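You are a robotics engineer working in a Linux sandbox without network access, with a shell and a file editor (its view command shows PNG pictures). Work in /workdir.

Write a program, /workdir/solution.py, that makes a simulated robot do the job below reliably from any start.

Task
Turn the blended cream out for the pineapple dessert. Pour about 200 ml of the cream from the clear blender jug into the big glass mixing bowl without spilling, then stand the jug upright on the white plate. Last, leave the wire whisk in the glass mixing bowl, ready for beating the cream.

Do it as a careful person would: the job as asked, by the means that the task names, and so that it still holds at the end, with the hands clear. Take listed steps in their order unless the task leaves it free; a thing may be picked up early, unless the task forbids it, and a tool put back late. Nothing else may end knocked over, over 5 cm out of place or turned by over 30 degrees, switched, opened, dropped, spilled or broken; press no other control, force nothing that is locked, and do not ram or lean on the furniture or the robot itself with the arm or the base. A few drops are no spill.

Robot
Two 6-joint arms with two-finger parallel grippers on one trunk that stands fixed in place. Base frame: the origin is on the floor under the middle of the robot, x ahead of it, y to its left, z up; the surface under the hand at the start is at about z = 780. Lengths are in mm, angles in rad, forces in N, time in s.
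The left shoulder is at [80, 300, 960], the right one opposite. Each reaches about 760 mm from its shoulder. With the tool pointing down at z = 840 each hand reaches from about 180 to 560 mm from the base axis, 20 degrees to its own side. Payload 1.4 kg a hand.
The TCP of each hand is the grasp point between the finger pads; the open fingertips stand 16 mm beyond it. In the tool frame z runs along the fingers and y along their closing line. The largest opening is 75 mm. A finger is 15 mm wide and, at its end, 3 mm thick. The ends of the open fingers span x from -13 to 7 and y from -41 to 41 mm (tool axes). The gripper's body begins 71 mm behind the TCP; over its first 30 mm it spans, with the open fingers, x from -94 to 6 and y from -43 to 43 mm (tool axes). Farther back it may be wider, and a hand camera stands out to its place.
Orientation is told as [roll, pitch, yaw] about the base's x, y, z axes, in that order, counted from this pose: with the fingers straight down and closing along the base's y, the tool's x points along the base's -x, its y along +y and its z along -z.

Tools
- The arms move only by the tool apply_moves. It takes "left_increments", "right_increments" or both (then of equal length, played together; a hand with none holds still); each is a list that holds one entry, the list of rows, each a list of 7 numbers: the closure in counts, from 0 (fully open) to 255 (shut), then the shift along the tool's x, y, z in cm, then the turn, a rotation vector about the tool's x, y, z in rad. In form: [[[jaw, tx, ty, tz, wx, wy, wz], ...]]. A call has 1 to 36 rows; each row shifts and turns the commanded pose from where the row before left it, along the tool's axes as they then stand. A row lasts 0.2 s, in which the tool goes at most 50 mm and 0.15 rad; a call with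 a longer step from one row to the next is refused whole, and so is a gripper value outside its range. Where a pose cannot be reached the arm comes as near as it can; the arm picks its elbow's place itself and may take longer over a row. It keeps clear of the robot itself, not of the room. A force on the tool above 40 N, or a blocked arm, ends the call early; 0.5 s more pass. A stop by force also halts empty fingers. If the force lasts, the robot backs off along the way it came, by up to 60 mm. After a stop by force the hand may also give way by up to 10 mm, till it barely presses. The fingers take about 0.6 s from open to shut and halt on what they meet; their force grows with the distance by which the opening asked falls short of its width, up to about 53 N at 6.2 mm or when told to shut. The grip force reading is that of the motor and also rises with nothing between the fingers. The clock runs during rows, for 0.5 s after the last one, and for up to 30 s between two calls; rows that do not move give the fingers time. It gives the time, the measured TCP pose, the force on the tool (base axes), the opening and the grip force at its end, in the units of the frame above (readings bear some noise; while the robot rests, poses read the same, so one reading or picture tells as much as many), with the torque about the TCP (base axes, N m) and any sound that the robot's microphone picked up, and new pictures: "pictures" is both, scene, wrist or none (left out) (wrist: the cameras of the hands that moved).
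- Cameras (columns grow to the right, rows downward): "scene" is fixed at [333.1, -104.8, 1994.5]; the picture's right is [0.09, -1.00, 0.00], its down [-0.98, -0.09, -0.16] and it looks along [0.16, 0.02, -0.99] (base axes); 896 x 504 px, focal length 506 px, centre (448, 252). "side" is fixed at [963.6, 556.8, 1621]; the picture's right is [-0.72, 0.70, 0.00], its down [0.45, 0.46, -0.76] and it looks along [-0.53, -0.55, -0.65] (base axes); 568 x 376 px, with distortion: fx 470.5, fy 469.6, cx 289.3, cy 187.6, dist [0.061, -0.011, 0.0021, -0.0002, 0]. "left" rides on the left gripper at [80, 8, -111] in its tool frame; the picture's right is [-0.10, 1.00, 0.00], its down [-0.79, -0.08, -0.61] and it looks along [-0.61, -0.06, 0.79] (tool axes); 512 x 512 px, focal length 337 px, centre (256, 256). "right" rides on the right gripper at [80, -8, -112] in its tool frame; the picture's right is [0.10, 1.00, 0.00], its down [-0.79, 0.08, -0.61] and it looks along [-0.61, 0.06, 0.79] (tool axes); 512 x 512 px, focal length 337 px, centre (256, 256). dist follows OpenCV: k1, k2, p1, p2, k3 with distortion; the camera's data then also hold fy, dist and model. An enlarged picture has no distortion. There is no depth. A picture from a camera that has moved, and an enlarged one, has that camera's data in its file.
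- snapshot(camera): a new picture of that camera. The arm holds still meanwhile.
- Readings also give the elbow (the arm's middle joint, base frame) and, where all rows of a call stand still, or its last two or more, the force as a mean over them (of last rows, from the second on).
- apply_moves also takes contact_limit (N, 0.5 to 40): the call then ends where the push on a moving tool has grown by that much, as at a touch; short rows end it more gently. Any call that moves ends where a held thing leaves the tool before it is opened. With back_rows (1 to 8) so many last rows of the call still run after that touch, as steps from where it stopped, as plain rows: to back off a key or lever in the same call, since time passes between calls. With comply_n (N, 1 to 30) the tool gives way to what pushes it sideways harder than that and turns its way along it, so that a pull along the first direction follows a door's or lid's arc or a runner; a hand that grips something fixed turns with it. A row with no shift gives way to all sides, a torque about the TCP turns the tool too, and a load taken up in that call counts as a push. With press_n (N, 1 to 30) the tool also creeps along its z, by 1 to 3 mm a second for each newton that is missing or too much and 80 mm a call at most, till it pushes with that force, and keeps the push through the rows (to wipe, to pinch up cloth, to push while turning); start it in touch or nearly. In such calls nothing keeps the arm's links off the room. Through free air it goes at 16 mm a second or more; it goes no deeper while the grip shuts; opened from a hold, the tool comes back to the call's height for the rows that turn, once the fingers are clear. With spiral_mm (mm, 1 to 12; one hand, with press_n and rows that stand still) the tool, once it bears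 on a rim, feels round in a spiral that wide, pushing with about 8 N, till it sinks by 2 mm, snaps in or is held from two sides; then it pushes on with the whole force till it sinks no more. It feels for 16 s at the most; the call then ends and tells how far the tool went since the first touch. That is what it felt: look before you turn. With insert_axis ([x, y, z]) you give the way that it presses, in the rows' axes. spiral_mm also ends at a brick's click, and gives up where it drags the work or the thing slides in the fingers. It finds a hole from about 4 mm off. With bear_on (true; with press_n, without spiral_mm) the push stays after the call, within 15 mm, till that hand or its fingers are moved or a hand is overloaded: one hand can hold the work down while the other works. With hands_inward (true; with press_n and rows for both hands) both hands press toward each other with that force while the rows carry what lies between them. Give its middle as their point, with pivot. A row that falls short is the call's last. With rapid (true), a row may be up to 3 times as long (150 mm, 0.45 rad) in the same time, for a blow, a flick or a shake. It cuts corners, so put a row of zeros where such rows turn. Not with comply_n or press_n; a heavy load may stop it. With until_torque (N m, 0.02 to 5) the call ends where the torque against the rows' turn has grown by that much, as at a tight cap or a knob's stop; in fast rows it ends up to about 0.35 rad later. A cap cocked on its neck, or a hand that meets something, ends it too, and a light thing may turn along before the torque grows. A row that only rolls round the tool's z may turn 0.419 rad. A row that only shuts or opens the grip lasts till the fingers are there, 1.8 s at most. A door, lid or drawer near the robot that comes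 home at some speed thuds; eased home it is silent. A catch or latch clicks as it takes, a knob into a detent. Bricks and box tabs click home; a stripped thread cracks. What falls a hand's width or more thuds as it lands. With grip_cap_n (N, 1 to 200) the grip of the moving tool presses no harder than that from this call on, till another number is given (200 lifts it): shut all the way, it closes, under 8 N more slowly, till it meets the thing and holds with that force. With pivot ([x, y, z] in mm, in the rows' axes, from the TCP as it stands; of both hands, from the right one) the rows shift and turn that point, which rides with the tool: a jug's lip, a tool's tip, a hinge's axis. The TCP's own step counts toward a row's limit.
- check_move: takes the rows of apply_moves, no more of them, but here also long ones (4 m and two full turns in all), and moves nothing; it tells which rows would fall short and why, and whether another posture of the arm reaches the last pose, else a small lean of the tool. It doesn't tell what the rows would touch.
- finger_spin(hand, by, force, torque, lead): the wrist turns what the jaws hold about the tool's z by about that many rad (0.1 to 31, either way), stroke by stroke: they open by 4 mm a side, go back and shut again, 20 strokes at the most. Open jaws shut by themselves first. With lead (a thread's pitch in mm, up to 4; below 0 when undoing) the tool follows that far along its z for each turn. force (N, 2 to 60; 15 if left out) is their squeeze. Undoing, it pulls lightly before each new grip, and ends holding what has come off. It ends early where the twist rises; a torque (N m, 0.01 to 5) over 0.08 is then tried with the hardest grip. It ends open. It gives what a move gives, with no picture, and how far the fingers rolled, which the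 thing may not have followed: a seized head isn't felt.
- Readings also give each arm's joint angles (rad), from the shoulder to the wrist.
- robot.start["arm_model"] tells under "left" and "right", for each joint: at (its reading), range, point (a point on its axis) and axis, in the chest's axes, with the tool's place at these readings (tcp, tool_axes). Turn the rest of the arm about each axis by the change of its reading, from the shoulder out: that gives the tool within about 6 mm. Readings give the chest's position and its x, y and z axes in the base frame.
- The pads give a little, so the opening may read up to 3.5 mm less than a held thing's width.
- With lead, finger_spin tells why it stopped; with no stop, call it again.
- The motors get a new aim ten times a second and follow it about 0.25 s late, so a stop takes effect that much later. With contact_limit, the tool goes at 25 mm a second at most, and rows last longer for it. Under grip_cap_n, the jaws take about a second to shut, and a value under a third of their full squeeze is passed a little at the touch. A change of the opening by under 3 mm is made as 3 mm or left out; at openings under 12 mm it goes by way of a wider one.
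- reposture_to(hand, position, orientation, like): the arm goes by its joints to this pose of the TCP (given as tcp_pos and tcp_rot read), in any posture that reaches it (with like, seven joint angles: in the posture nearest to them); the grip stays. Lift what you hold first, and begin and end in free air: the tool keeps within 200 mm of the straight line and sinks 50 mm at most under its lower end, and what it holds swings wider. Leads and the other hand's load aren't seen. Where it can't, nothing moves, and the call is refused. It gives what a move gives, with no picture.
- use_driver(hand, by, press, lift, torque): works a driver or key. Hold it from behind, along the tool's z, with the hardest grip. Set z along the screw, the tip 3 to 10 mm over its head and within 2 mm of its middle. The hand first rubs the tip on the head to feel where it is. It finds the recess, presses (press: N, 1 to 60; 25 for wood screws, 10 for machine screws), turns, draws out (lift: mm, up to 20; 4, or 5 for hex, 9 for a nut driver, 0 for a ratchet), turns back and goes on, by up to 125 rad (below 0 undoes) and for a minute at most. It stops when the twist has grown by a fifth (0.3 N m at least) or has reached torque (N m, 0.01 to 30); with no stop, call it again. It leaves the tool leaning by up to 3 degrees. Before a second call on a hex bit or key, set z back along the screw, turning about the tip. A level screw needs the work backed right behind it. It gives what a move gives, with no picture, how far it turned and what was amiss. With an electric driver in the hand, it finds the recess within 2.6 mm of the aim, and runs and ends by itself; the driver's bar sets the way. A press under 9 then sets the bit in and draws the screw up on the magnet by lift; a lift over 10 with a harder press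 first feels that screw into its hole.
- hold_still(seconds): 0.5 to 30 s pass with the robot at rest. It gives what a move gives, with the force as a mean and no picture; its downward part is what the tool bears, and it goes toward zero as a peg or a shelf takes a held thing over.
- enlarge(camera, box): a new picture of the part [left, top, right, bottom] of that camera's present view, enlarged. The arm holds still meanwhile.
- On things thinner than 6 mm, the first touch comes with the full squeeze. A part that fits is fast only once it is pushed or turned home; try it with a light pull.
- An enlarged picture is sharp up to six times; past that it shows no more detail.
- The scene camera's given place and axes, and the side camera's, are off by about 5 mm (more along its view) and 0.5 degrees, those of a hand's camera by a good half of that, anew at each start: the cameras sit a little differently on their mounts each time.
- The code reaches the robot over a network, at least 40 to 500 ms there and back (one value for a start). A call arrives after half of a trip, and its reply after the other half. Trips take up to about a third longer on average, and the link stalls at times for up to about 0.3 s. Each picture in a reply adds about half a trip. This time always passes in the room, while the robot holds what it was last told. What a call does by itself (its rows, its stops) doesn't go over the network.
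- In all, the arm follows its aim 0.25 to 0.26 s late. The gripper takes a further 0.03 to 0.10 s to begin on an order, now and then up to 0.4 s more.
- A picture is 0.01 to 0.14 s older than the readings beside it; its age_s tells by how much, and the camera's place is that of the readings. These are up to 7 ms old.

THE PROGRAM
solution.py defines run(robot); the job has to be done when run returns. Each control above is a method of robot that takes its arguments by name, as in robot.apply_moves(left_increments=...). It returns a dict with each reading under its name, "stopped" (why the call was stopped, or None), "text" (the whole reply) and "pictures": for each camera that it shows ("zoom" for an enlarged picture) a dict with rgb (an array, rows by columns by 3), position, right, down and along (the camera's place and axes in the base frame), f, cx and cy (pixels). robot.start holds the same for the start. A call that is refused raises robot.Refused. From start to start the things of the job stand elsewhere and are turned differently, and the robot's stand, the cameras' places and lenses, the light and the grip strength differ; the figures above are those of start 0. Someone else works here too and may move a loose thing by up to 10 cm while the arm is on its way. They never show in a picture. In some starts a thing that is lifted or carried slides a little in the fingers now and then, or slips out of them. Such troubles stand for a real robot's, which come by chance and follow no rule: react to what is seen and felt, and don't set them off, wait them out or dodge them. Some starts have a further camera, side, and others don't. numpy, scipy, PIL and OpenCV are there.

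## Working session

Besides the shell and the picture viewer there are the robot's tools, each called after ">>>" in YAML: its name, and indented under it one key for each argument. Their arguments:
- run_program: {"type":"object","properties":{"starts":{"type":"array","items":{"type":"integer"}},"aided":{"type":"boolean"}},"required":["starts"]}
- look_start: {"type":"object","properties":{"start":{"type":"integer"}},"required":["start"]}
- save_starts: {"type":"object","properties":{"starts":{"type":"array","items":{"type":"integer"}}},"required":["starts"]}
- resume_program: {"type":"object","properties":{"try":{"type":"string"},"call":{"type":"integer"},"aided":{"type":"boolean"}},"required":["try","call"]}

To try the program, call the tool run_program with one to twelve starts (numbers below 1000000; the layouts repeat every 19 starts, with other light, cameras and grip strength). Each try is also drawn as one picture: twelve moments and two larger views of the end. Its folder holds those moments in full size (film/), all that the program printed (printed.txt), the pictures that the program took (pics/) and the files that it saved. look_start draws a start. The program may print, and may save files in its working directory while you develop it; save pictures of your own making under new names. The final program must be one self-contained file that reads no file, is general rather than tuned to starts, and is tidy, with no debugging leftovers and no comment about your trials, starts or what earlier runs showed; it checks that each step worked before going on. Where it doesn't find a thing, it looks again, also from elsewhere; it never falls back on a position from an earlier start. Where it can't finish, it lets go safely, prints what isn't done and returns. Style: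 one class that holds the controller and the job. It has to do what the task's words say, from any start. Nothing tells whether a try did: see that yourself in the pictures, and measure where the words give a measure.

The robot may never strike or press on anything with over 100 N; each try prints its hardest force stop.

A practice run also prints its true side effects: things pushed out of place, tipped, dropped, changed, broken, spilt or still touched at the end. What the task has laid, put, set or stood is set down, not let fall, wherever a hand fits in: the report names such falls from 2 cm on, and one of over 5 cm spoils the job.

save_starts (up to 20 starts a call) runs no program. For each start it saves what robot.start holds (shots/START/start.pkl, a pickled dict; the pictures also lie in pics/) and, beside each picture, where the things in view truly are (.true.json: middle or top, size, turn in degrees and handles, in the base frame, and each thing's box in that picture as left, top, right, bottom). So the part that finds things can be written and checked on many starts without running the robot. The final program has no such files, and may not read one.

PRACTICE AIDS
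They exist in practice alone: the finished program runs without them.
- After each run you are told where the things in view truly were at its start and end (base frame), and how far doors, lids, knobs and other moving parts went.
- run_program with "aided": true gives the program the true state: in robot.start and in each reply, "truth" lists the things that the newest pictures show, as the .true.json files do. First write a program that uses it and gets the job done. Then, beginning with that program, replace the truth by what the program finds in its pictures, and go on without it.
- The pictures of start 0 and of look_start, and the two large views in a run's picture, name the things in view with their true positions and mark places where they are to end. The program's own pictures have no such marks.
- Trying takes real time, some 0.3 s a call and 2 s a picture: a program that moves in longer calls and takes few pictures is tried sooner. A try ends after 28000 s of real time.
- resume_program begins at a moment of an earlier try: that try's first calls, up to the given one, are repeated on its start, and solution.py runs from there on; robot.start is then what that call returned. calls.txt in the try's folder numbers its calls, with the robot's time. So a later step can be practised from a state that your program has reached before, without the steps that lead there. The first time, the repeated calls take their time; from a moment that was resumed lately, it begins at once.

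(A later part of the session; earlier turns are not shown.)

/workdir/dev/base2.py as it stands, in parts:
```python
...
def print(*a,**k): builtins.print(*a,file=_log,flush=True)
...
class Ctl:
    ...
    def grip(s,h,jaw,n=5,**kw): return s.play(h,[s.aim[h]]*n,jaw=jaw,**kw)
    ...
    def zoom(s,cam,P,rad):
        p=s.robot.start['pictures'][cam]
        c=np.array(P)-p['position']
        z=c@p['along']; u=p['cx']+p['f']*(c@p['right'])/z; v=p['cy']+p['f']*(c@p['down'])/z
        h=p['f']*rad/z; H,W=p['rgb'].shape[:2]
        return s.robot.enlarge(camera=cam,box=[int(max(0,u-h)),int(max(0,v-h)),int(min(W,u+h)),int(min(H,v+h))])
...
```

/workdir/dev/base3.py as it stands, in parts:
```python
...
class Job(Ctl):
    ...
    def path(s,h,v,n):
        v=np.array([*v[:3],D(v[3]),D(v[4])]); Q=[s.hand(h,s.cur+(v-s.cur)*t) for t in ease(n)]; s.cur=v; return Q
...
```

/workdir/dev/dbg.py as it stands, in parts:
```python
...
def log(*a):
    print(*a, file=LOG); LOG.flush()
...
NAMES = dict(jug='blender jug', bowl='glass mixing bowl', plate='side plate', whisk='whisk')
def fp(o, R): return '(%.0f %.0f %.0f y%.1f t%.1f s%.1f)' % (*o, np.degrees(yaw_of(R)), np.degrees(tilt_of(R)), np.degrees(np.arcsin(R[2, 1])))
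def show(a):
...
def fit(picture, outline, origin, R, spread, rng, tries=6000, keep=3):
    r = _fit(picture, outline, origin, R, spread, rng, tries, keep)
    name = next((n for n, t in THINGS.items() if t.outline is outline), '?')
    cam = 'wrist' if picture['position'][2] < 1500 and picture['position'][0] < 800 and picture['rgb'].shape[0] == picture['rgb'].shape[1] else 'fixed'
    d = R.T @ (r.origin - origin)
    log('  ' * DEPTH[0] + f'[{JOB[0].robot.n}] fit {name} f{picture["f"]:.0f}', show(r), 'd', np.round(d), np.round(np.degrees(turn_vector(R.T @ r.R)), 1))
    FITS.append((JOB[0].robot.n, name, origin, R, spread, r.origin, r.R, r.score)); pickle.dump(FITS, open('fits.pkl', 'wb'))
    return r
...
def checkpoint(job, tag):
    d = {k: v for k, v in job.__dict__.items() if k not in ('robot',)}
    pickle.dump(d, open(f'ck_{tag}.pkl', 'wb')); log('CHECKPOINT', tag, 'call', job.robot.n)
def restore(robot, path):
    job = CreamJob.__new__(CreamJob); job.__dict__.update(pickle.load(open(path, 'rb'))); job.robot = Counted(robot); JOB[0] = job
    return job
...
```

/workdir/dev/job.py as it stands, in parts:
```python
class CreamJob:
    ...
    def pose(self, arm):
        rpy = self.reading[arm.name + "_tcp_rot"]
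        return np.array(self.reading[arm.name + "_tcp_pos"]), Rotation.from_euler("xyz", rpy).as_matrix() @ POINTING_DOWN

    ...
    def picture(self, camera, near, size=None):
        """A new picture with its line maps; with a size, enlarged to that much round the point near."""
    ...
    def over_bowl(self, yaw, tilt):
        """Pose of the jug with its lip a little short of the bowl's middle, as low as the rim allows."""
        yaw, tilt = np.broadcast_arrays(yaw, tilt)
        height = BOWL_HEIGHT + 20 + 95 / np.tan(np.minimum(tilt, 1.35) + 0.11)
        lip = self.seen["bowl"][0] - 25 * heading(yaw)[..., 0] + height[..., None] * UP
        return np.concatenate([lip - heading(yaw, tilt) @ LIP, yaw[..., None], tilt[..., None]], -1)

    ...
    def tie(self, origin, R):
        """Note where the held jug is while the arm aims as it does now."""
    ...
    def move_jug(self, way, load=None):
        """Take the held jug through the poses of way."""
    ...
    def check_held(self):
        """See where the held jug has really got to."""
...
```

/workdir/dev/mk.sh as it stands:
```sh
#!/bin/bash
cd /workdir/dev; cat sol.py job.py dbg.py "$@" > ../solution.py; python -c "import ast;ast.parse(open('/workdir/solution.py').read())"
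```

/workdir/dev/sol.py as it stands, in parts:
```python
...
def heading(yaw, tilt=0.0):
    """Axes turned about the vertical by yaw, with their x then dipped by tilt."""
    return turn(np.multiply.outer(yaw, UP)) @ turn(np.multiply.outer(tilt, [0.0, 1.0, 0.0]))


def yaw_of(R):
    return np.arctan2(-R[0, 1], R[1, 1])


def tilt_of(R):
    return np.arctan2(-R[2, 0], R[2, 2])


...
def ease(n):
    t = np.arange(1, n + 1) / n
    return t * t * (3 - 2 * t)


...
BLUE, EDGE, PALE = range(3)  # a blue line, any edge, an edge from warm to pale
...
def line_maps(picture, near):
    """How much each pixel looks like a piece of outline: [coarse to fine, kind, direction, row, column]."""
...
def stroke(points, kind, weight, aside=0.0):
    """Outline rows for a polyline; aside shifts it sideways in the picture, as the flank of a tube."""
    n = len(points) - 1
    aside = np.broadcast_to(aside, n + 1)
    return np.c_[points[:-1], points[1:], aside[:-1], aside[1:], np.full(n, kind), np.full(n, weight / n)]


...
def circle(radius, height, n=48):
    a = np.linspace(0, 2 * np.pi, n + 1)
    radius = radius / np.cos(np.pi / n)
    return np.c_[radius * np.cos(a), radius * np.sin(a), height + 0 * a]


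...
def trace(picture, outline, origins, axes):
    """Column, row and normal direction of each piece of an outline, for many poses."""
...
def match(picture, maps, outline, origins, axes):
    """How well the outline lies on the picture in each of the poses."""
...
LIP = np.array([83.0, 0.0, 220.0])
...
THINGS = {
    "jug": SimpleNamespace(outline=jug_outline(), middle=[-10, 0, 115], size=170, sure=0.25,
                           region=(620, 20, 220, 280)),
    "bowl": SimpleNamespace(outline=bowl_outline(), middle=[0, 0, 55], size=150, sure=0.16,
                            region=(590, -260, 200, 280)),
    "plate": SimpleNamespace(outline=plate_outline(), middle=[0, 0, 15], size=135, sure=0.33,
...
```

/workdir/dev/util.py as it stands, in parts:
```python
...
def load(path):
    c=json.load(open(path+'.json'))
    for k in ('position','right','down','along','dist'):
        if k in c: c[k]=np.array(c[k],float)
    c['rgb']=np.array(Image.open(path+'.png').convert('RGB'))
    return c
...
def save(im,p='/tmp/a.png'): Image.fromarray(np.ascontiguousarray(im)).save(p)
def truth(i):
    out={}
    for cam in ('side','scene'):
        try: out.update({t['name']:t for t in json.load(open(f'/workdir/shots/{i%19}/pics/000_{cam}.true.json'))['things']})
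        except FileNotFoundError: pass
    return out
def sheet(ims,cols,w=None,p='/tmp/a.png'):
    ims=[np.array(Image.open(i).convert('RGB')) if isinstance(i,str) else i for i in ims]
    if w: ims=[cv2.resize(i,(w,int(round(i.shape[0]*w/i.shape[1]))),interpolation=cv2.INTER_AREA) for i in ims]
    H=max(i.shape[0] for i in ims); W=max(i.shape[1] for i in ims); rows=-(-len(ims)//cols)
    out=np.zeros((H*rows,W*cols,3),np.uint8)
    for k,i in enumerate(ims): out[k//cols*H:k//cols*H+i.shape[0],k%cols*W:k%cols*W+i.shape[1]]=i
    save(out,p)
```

View /tmp/a.png

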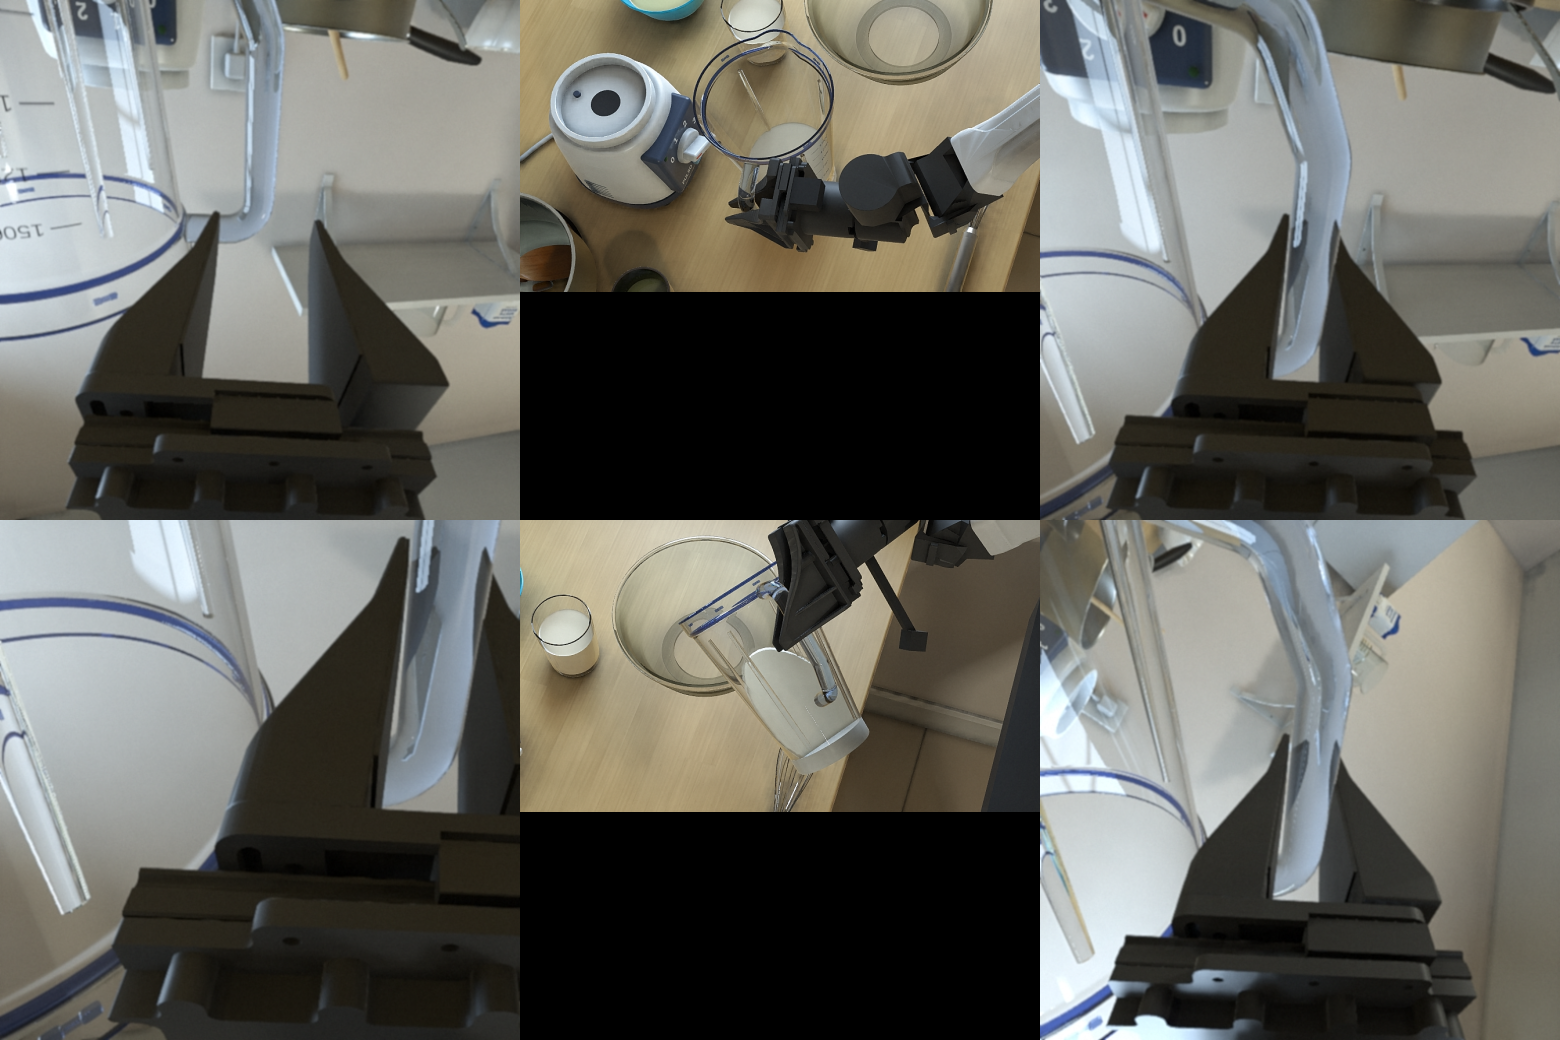

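```bash
cd /workdir/dev; cat > f2.py <<'E'
@guarded
def run(robot):
    j=restore(robot,'/workdir/runs/025_start5/ck_over.pkl'); h=j.hold; yaw=h.pose[3]
    j.seen['bowl']=np.array([579,-255,780.]),np.eye(3)
    for t in (64,67,69,70.5,72,73.5,75,76.5,78):
        goal=j.over_bowl(yaw,np.radians(t))
        j.move_jug(h.pose+(goal-h.pose)*ease(8 if t==64 else 4)[:,None])
        for k in range(3 if t>68 else 1):
            pic=j.picture('scene',h.origin+h.R@[20,0,140],190)
            f=fit(pic,THINGS['jug'].outline,h.origin,h.R,[8,8,8,.03,.03,.03],j.rng)
            log('cmd',t,show(h.pose),'read tilt %.2f'%np.degrees(tilt_of(j.pose(h.arm)[1]@h.grip.axes.T)),'lip',np.round(f.origin+f.R@LIP))
            if t>68 and k<2: j.reading=j.robot.hold_still(seconds=2); log(j.reading['time'],j.reading['right_contact_force'])
        if t==64: j.tie(f.origin,f.R)
    goal=j.over_bowl(yaw,1.0); j.move_jug(h.pose+(goal-h.pose)*ease(8)[:,None]); j.check_held()
    checkpoint(j,'poured')
E
./mk.sh f2.py
```

```text
(no output)
```

>>> resume_program:
  try: "025_start5"
  call: 32
  aided: true

```text
start 5: the program ran to its end; ended at 166 s after 48 calls; force stops 0; side effects: jug tipped; jug is still touched; picture: runs/026_start5/film.png
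truly, at the start (base frame, mm): blender jug middle [638.0, 4.0, 891.0], turned -79.0 degrees; glass mixing bowl middle [583.0, -256.0, 830.0], turned 177.0 degrees; side plate middle [457.0, 320.0, 790.0], turned -130.0 degrees; whisk middle [410.0, -30.0, 807.0], turned -90.0 degrees; teaspoon middle [742.0, 224.0, 834.0], turned -75.0 degrees; small black cup middle [748.0, 195.0, 808.0], turned -90.0 degrees; filler cap middle [715.0, 500.0, 801.0], turned -70.0 degrees; drinking glass middle [758.0, -190.0, 826.0], turned -90.0 degrees; blender lid middle [715.0, 500.0, 792.0], turned -70.0 degrees
truly, at the end (base frame, mm): blender jug middle [454.0, -155.0, 994.0], turned -31.0 degrees; glass mixing bowl middle [583.0, -256.0, 830.0], turned 177.0 degrees; side plate middle [457.0, 320.0, 790.0], turned -130.0 degrees; whisk middle [410.0, -30.0, 807.0], turned -90.0 degrees; blender speed dial middle [757.0, 9.0, 857.0], turned to 0.0 degrees (shut 0.0, open 135.0); drinking glass middle [758.0, -190.0, 826.0], turned -90.0 degrees; pulse button middle [763.0, 4.0, 818.0], slid to -0.0 (shut 0.0, open 3.0)
truly, parts that move: blender speed dial turns from 0 (shut) to 135 (open) degrees: 0 at the start, 0 to 0 on the way, 0 at the end; pulse button slides from 0 (shut) to 3 (open) mm: -0 at the start, -0 to -0 on the way, -0 at the end
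```

```bash
cd /workdir; cat runs/026_start5/log.txt
```

```text
[1] right at [ 450. -137. 1084.] err [-1.  2.  2.] [-0.3 -1.2 -0.2] lag 40 gap 15.0 F [-4.0, 1.6, -5.9]
[2] fit jug f1442 (361 -103 910 y-35.6 t65.0 s-0.4) 0.285 d [-0. -3. -7.] [-0.1  1.  -0.4]
cmd 64 [368 -104 913 y-35.5 t64.0] read tilt 62.92 lip [ 552. -239.  928.]
[3] right at [ 459. -143. 1091.] err [-1.  1.  3.] [-0.7 -1.7 -0.2] lag 39 gap 15.0 F [-4.8, 0.3, -8.9]
[4] fit jug f1432 (369 -107 918 y-35.5 t66.5 s-0.0) 0.310 d [ 3. -1.  2.] [-0.  -0.5  0. ]
cmd 67 [367 -104 920 y-35.5 t67.0] read tilt 65.18 lip [ 560. -243.  930.]
[5] right at [ 463. -146. 1093.] err [-2.  1.  3.] [-0.2 -1.4  0. ] lag 37 gap 15.0 F [-4.9, 0.6, -8.0]
[6] fit jug f1432 (367 -107 924 y-35.2 t68.9 s-0.2) 0.304 d [ 1. -3.  2.] [-0.4 -0.1 -0.1]
cmd 69 [367 -104 925 y-35.5 t69.0] read tilt 67.78 lip [ 559. -243.  926.]
81.4 [-4.9, 0.6, -8.3]
[8] fit jug f1432 (367 -107 925 y-35.2 t68.9 s-0.2) 0.298 d [ 0. -3.  2.] [-0.4 -0.1 -0.1]
cmd 69 [367 -104 925 y-35.5 t69.0] read tilt 67.66 lip [ 559. -243.  927.]
86.0 [-4.0, 0.9, -7.5]
[10] fit jug f1432 (367 -107 926 y-35.2 t68.8 s-0.2) 0.299 d [-1. -3.  2.] [-0.4 -0.2 -0.1]
cmd 69 [367 -104 925 y-35.5 t69.0] read tilt 67.66 lip [ 560. -242.  928.]
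[11] right at [ 466. -148. 1094.] err [-3.  2.  3.] [-0.3 -1.3  0.1] lag 36 gap 15.0 F [-5.7, 0.4, -7.0]
[12] fit jug f1442 (367 -108 924 y-35.2 t70.3 s-0.2) 0.318 d [ 5. -4.  1.] [-0.4 -0.2 -0.1]
cmd 70.5 [367 -104 928 y-35.5 t70.5] read tilt 69.26 lip [ 559. -244.  920.]
93.9 [-2.9, 0.4, -8.1]
[14] fit jug f1442 (367 -109 925 y-35.5 t70.4 s-0.3) 0.314 d [ 4. -4.  1.] [-0.2 -0.1 -0.3]
cmd 70.5 [367 -104 928 y-35.5 t70.5] read tilt 69.20 lip [ 559. -245.  920.]
98.5 [-2.5, 0.8, -8.1]
[16] fit jug f1442 (368 -110 924 y-35.6 t70.4 s-0.7) 0.317 d [ 5. -4.  2.] [-0.1 -0.1 -0.7]
cmd 70.5 [367 -104 928 y-35.5 t70.5] read tilt 69.20 lip [ 559. -247.  920.]
[17] right at [ 469. -149. 1096.] err [-3.  2.  5.] [-0.4 -1.6 -0.1] lag 34 gap 14.9 F [-5.0, 1.8, -6.8]
[18] fit jug f1442 (369 -109 926 y-35.8 t71.5 s-0.2) 0.292 d [ 7. -4.  2.] [ 0.2 -0.5 -0.3]
cmd 72 [367 -104 932 y-35.5 t72.0] read tilt 70.48 lip [ 559. -247.  917.]
106.1 [-4.4, 0.6, -7.1]
[20] fit jug f1442 (369 -109 928 y-35.3 t71.5 s-0.0) 0.304 d [ 5. -4.  3.] [-0.3 -0.5  0. ]
cmd 72 [367 -104 932 y-35.5 t72.0] read tilt 70.48 lip [ 560. -245.  919.]
110.8 [-4.5, 1.4, -7.7]
[22] fit jug f1442 (369 -109 927 y-35.6 t71.3 s-0.0) 0.300 d [ 6. -3.  3.] [ 0.1 -0.7 -0.1]
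cmd 72 [367 -104 932 y-35.5 t72.0] read tilt 70.43 lip [ 560. -246.  919.]
[23] right at [ 474. -152. 1097.] err [-2.  2.  5.] [-0.1 -1.5 -0. ] lag 34 gap 14.9 F [-8.6, 2.8, -7.9]
[24] fit jug f1442 (370 -109 933 y-35.3 t73.2 s0.2) 0.305 d [ 3. -3.  3.] [-0.1 -0.3  0.3]
cmd 73.5 [368 -104 935 y-35.5 t73.5] read tilt 72.20 lip [ 561. -244.  917.]
118.7 [-4.9, 1.6, -6.7]
[26] fit jug f1442 (370 -109 933 y-35.5 t73.2 s0.3) 0.305 d [ 3. -2.  4.] [ 0.1 -0.3  0.3]
cmd 73.5 [368 -104 935 y-35.5 t73.5] read tilt 72.04 lip [ 561. -245.  917.]
123.4 [-3.9, 1.7, -6.6]
[28] fit jug f1442 (371 -108 934 y-35.7 t73.1 s0.1) 0.305 d [ 2. -1.  4.] [ 0.2 -0.4  0. ]
cmd 73.5 [368 -104 935 y-35.5 t73.5] read tilt 72.04 lip [ 561. -245.  919.]
[29] right at [ 476. -155. 1100.] err [-2.  2.  7.] [ 0.  -1.8  0.1] lag 31 gap 14.9 F [-5.0, 0.3, -7.4]
[30] fit jug f1432 (369 -109 939 y-35.5 t74.9 s0.0) 0.298 d [ 1. -3.  4.] [-0.  -0.1  0. ]
cmd 75 [368 -105 939 y-35.5 t75.0] read tilt 73.54 lip [ 560. -245.  916.]
131.3 [-5.0, 1.2, -6.6]
[32] fit jug f1432 (370 -110 939 y-35.5 t74.8 s-0.1) 0.299 d [ 1. -4.  4.] [-0.1 -0.2 -0.1]
cmd 75 [368 -105 939 y-35.5 t75.0] read tilt 73.43 lip [ 560. -246.  916.]
135.7 [-4.7, 1.0, -6.9]
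[34] fit jug f1432 (371 -110 939 y-35.4 t74.5 s0.5) 0.297 d [ 1. -3.  5.] [-0.  -0.5  0.5]
cmd 75 [368 -105 939 y-35.5 t75.0] read tilt 73.43 lip [ 562. -245.  918.]
[35] right at [ 480. -157. 1102.] err [-2.  2.  8.] [-0.1 -2.   0.4] lag 29 gap 14.9 F [-5.0, 1.3, -5.7]
[36] fit jug f1442 (371 -109 943 y-34.9 t76.2 s0.8) 0.298 d [-0. -3.  4.] [-0.4 -0.3  0.9]
cmd 76.5 [369 -105 942 y-35.5 t76.5] read tilt 74.81 lip [ 562. -243.  915.]
143.6 [-4.8, 1.6, -6.3]
[38] fit jug f1442 (371 -110 943 y-35.0 t76.0 s0.7) 0.297 d [ 1. -3.  5.] [-0.4 -0.5  0.8]
cmd 76.5 [369 -105 942 y-35.5 t76.5] read tilt 74.87 lip [ 563. -244.  915.]
148.0 [-3.6, 0.0, -6.7]
[40] fit jug f1442 (371 -109 945 y-34.8 t76.0 s0.8) 0.302 d [-2. -2.  5.] [-0.5 -0.5  0.9]
cmd 76.5 [369 -105 942 y-35.5 t76.5] read tilt 74.88 lip [ 563. -242.  918.]
[41] right at [ 484. -160. 1106.] err [-2.  2. 11.] [-0.1 -2.3  0.3] lag 26 gap 14.9 F [-5.2, 1.6, -6.6]
[42] fit jug f1442 (372 -111 950 y-34.6 t77.5 s1.2) 0.297 d [-2. -3.  6.] [-0.6 -0.5  1.4]
cmd 78 [369 -105 947 y-35.5 t78.0] read tilt 76.08 lip [ 564. -243.  917.]
156.0 [-3.9, 1.4, -7.5]
[44] fit jug f1442 (372 -111 951 y-34.7 t77.5 s1.0) 0.301 d [-3. -3.  6.] [-0.6 -0.5  1.1]
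cmd 78 [369 -105 947 y-35.5 t78.0] read tilt 76.31 lip [ 563. -243.  918.]
160.5 [-4.2, 0.8, -6.1]
[46] fit jug f1442 (372 -112 951 y-34.7 t77.5 s1.1) 0.304 d [-2. -4.  6.] [-0.5 -0.5  1.2]
cmd 78 [369 -105 947 y-35.5 t78.0] read tilt 76.31 lip [ 564. -244.  917.]
[47] right at [ 445. -132. 1094.] err [ 3. -1. 13.] [ 0.4 -3.5  0.4] lag 33 gap 14.9 F [0.8, 0.8, -7.5]
[48] fit jug f1566 (384 -113 905 y-34.7 t55.3 s1.4) 0.354 d [ 2.  2. 14.] [ 0.1 -2.   1.7]
CHECKPOINT poured call 48
```

```bash
cd /workdir/dev; ls ../runs/026_start5/pics | grep png | tr '\n' ' '; python -c "
from util import *
import glob
f=sorted(glob.glob('../runs/026_start5/pics/*zoom.png'))[-24:]
ims=[np.array(Image.open(x).convert('RGB'))[:,196:700] for x in f]
sel=[1,4,5,7,8,10,11,13,14,16,17,19,20,22,23]
sheet([ims[k] for k in sel],5,380)"
```

```text
043_right.png 045_zoom.png 048_zoom.png 051_zoom.png 053_zoom.png 056_zoom.png 059_zoom.png 061_zoom.png 064_zoom.png 066_zoom.png 069_zoom.png 071_zoom.png 074_zoom.png 076_zoom.png 079_zoom.png 081_zoom.png 084_zoom.png 086_zoom.png 089_zoom.png 091_zoom.png 094_zoom.png 096_zoom.png 099_zoom.png 101_zoom.png 104_zoom.png 
```

View /tmp/a.png

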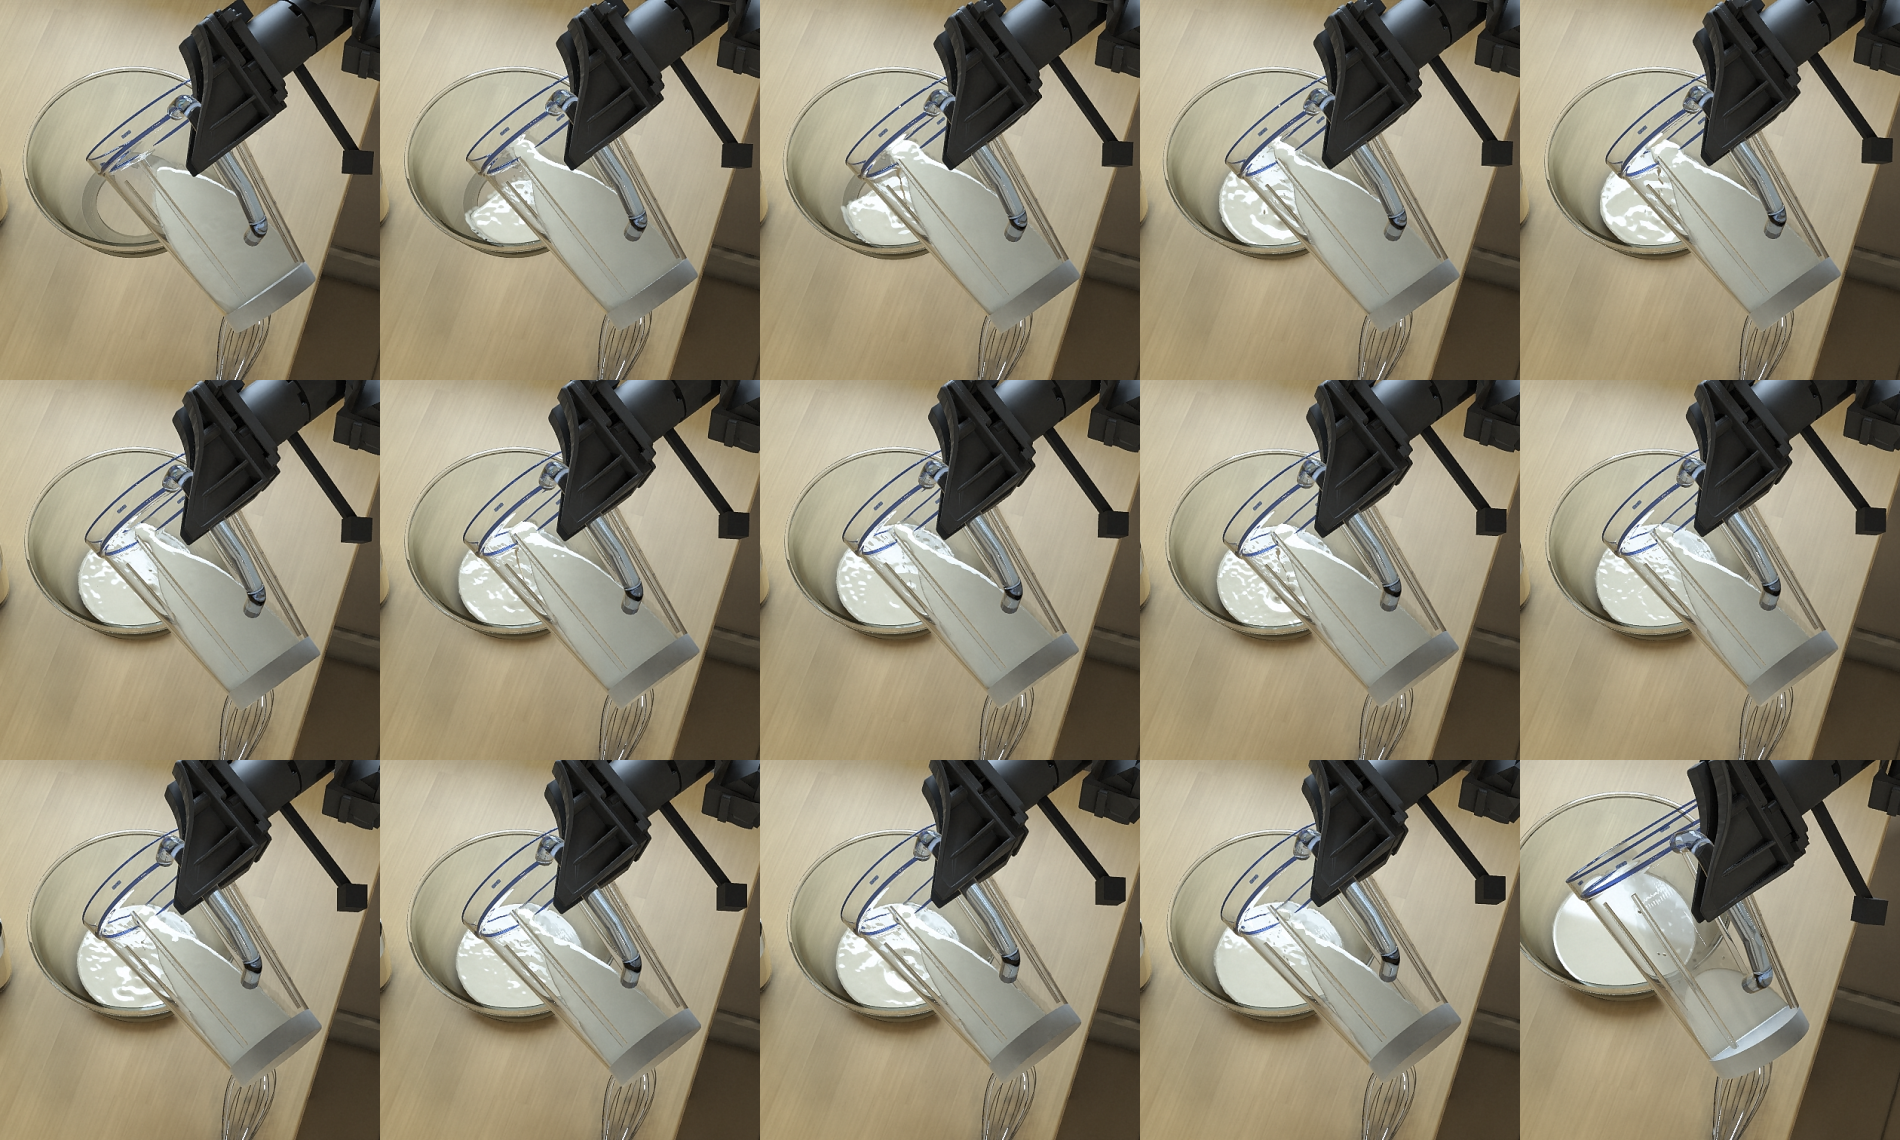

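```bash
cd /workdir/dev; cat > u2.py <<'E'
exec(open('/workdir/dev/sol.py').read())
from util import *
import glob,pickle,time,sys
np.set_printoptions(linewidth=200,suppress=True,precision=2)
NAMES=dict(jug='blender jug',bowl='glass mixing bowl',plate='side plate',whisk='whisk')
def truepose(i,name,T=None):
    t=(T or truth(i))[NAMES[name]]; y=np.radians(t['yaw'])
    if name=='jug': return np.array([*t['centre'][:2],780.])+heading(y)@[19.5,0,0],heading(y)
    if name=='whisk': return np.array([*t['centre'][:2],799.7]),heading(y,-.073)
    return np.array([*t['centre'][:2],780.]),np.eye(3)
def draw(c,o,R,M,s=1,im=None,col=(255,0,0)):
    im=cv2.resize(c['rgb'],None,fx=s,fy=s,interpolation=cv2.INTER_CUBIC) if im is None else im
    u,v,_=trace(c,M,o[None],R[None])
    for a,b in zip(u[0],v[0]):
        if abs(a)<3000 and abs(b)<3000: cv2.circle(im,(int(((a+.5)*s-.5)*16),int(((b+.5)*s-.5)*16)),16,col,-1,cv2.LINE_AA,4)
    return im
def pic(path,near):
    c=load(path.replace('.png','')); c['maps']=line_maps(c,near); return c
def fp(o, R): return '(%.0f %.0f %.0f y%.1f t%.1f s%.1f)' % (*o, np.degrees(yaw_of(R)), np.degrees(tilt_of(R)), np.degrees(np.arcsin(R[2, 1])))
rng=np.random.default_rng(0)
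E
cat > t5.py <<'E'
exec(open('u2.py').read())
for k,name in ((8,'jug'),(9,'bowl'),(10,'plate'),(11,'whisk')):
    D=[]
    for i in range(12):
        o,R=truepose(i,name); c=pic(f'../runs/021_start{i}/pics/{k:03d}_zoom',o)
        f=fit(c,THINGS[name].outline,o,R,[25,25,25,.008,.008,.1 if name in('jug','whisk') else 1e-3],rng)
        m=f.origin+f.R@THINGS[name].middle-o-R@THINGS[name].middle; v=o-c['position']; L=np.linalg.norm(v); v/=L
        D.append([*m,m@v,100*m@v/L,f.score,*(m-v*(m@v))])
    D=np.array(D); print(name); print(D.T[:6]); print('median',np.median(D,0))
E
python t5.py; python -c "
exec(open('u2.py').read())
sheet([load('../runs/026_start5/pics/%s_zoom'%k)['rgb'][:,196:700].repeat(2,0).repeat(2,1) for k in ('101','104')],2)"
```

```text
jug
[[ -1.98  -8.33  10.2   11.45   2.46  -6.48  -8.86   5.75   6.87  -1.78  12.91   1.17]
 [ -5.87  -3.75   4.58  -7.88  -8.2   -2.26 -13.69   9.37  -0.86  -3.17 -12.54  -0.39]
 [ -1.5   -0.21  -0.62  -2.44  -8.33  -0.85 -14.88   0.36  -3.24   7.1    3.75  -6.1 ]
 [  0.78   3.6   -7.45   5.35   5.82  -0.37  20.49  -6.28   0.45  -0.71  14.12   3.2 ]
 [  0.06   0.38  -0.87   0.53   0.46  -0.03   2.16  -0.45   0.05  -0.07   0.98   0.33]
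 [  0.48   0.48   0.44   0.51   0.43   0.44   0.48   0.51   0.5    0.47   0.46   0.51]]
median [ 1.81 -3.46 -1.18  1.99  0.2   0.48  1.31 -1.37 -1.97]
bowl
[[-16.8  -11.04   5.96  17.28  -9.06 -21.78  -0.12   2.15  17.    -0.1   -5.48  10.02]
 [  5.77  15.54 -11.79   4.61  -8.33  25.17   9.17  27.53  39.99  23.47  34.67  46.26]
 [ 48.14   1.71 -10.59  -0.32  40.32  37.61 -15.99   3.7    7.69  13.9   15.86   5.16]
 [-50.69 -14.56  11.4   -7.33 -41.09 -48.8   -3.43 -25.03 -42.84 -26.92 -37.33 -45.31]
 [ -4.01  -1.14   1.06  -0.6   -3.47  -3.73  -0.27  -1.55  -3.68  -2.04  -2.29  -3.8 ]
 [  0.27   0.25   0.22   0.26   0.27   0.28   0.25   0.28   0.24   0.28   0.31   0.24]]
median [ -0.11  19.51   6.43 -32.12  -2.16   0.26   1.68   1.89  -3.59]
plate
[[ -4.24  -5.54  15.32  12.37  -0.02  -4.42  -3.03   2.63  11.04   0.67  11.39   4.  ]
 [ -7.52   7.44  15.01   2.4  -14.32   3.12  -1.41  19.13   7.29  -4.31  -1.76   8.2 ]
 [ 14.6    2.53   6.32   3.08   1.16  10.48  -8.66   6.01   0.32   6.8    4.87  -0.76]
 [-16.59  -6.23 -21.5   -8.66  -7.76 -11.12   6.94 -17.   -10.73  -1.42   3.74  -6.81]
 [ -1.29  -0.87  -2.84  -1.1   -0.58  -0.98   0.91  -1.41  -1.34  -0.18   0.32  -0.86]
 [  0.75   0.56   0.59   0.72   0.77   0.73   0.74   0.63   0.7    0.68   0.48   0.7 ]]
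median [ 1.65  2.76  3.98 -8.21 -0.93  0.7   1.19  1.64 -2.96]
whisk
[[ -6.41 -24.54 -78.21 -17.52   1.16  -4.87 -44.09  12.58  -4.93 -16.31 -15.74 -24.41]
 [ -0.94 -52.33 -88.67 -77.01   0.67 -12.12 -67.97 -26.63 -14.37 -58.51   0.74 -69.61]
 [-29.8  -21.04 -53.57 -31.73 -51.34 -48.65 -41.35 -19.37 -10.68 -25.83 -25.52 -42.26]
 [ 29.54  60.3  129.69  83.91  49.83  49.15  90.18  34.21  17.94  65.59   4.92  84.81]
 [  2.47   6.16  12.93   7.24   4.21   4.2    8.7    2.47   1.68   6.73   0.34   8.09]
 [  0.43   0.28   0.34   0.39   0.37   0.46   0.34   0.32   0.29   0.45   0.34   0.4 ]]
median [-16.02 -39.48 -30.76  55.06   5.18   0.36  -1.97   2.5   -2.97]
```

View /tmp/a.png

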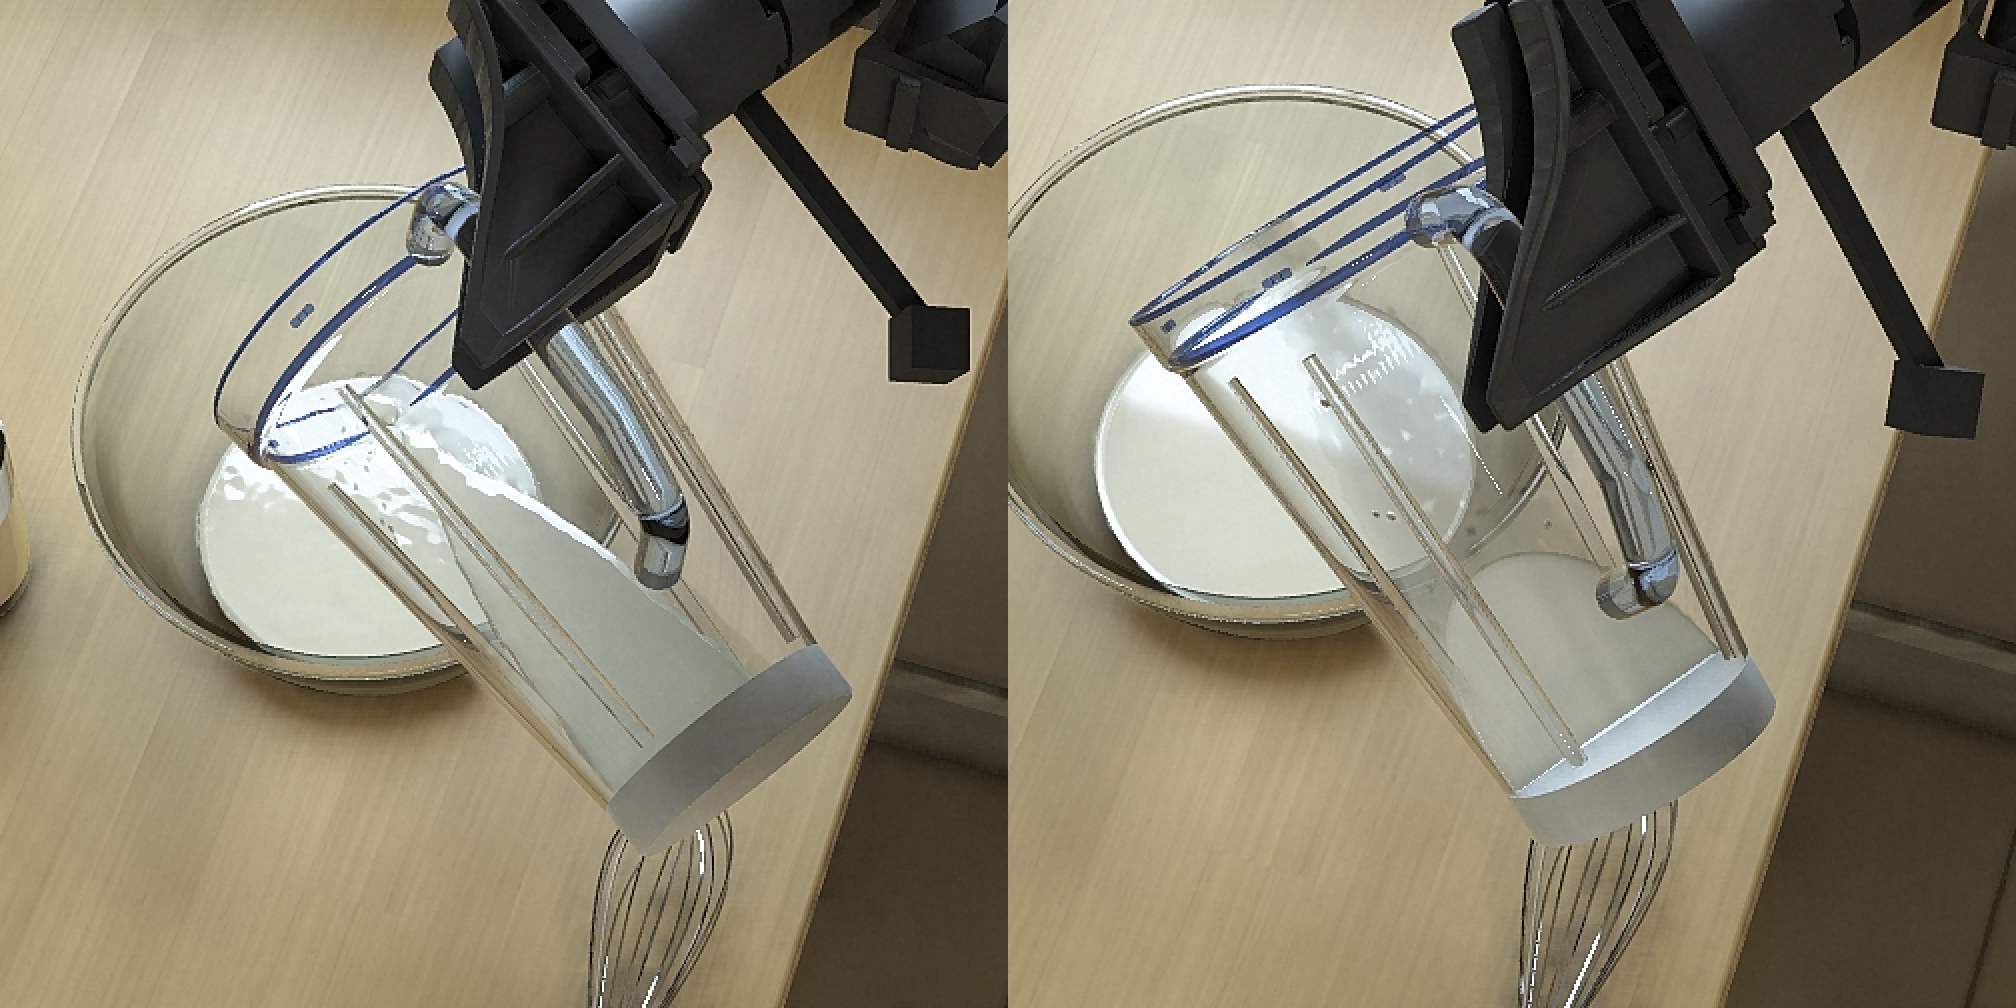

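```bash
cd /workdir/dev; python - <<'E'
exec(open('u2.py').read())
T=truth(5)
for n in NAMES.values(): print(T[n])
# jug-derived camera offset, then ring scan for the bowl
rs=np.arange(40,125,.5); hs=np.arange(0,108,1.)
acc=[]
for i in range(12):
    o,R=truepose(i,'bowl'); c=pic(f'../runs/021_start{i}/pics/009_zoom',o)
    oj,Rj=truepose(i,'jug'); cj=pic(f'../runs/021_start{i}/pics/008_zoom',oj)
    fj=fit(cj,THINGS['jug'].outline,oj,Rj,[25,25,25,.008,.008,.1],rng)
    f=fit(c,THINGS['bowl'].outline,o,R,[25,25,25,.008,.008,1e-3],rng)
    # put the rim centre on the line of sight at the distance the jug suggests
    top=f.origin+f.R@[0,0,99]; v=top-c['position']; v/=np.linalg.norm(v)
    want=o+[0,0,99]+(fj.origin+fj.R@[0,0,200]-oj-[0,0,200])
    top=c['position']+v*((want-c['position'])@v)
    oo=top-f.R@[0,0,99]
    A=np.array([[match(c,c['maps'][2],stroke(circle(r,h,96),EDGE,1.),oo[None],f.R[None])[0] for r in rs] for h in hs])
    acc.append(A)
A=np.mean(acc,0); im=cv2.applyColorMap(np.clip(A/A.max()*255,0,255).astype(np.uint8),cv2.COLORMAP_TURBO)[::-1,:,::-1]
im=cv2.resize(im,None,fx=5,fy=10,interpolation=cv2.INTER_NEAREST); save(im)
from scipy.ndimage import maximum_filter
for a,b in zip(*np.where((A==maximum_filter(A,5))&(A>.08))): print(rs[b],hs[a],round(A[a,b],3))
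E
```

```text
{'name': 'blender jug', 'centre': [638.0, 4.0, 891.0], 'size': [207.0, 150.0, 221.0], 'yaw': -79.0, 'tilt': 0, 'foot_top_z': [780.0, 1001.0], 'handles': [[622.0, 93.0, 935.0]], 'box': [322, 171, 388, 265]}
{'name': 'glass mixing bowl', 'centre': [583.0, -256.0, 830.0], 'size': [230.0, 230.0, 101.0], 'yaw': 177.0, 'tilt': 0, 'foot_top_z': [780.0, 881.0], 'box': [373, 119, 458, 195]}
{'name': 'side plate', 'centre': [457.0, 320.0, 790.0], 'size': [200.0, 197.0, 20.0], 'yaw': -130.0, 'tilt': 0, 'foot_top_z': [780.0, 800.0], 'box': [349, 366, 430, 421]}
{'name': 'whisk', 'centre': [410.0, -30.0, 807.0], 'size': [289.0, 56.0, 53.0], 'yaw': -90.0, 'tilt': 0, 'foot_top_z': [780.0, 833.0], 'handles': [[408.0, 50.0, 794.0]], 'box': [433, 208, 472, 306]}
55.5 0.0 0.115
47.5 3.0 0.214
42.5 5.0 0.081
65.0 6.0 0.238
48.0 8.0 0.162
55.5 11.0 0.116
51.0 13.0 0.118
49.0 14.0 0.117
46.0 15.0 0.115
87.5 29.0 0.082
88.0 34.0 0.085
83.0 88.0 0.083
118.0 89.0 0.089
88.5 90.0 0.09
90.5 91.0 0.094
92.5 91.0 0.096
99.5 94.0 0.101
103.5 95.0 0.098
116.0 98.0 0.282
114.5 99.0 0.293
110.0 100.0 0.238
118.0 102.0 0.244
95.5 104.0 0.093
98.5 104.0 0.084
92.0 106.0 0.088
105.5 107.0 0.084
```

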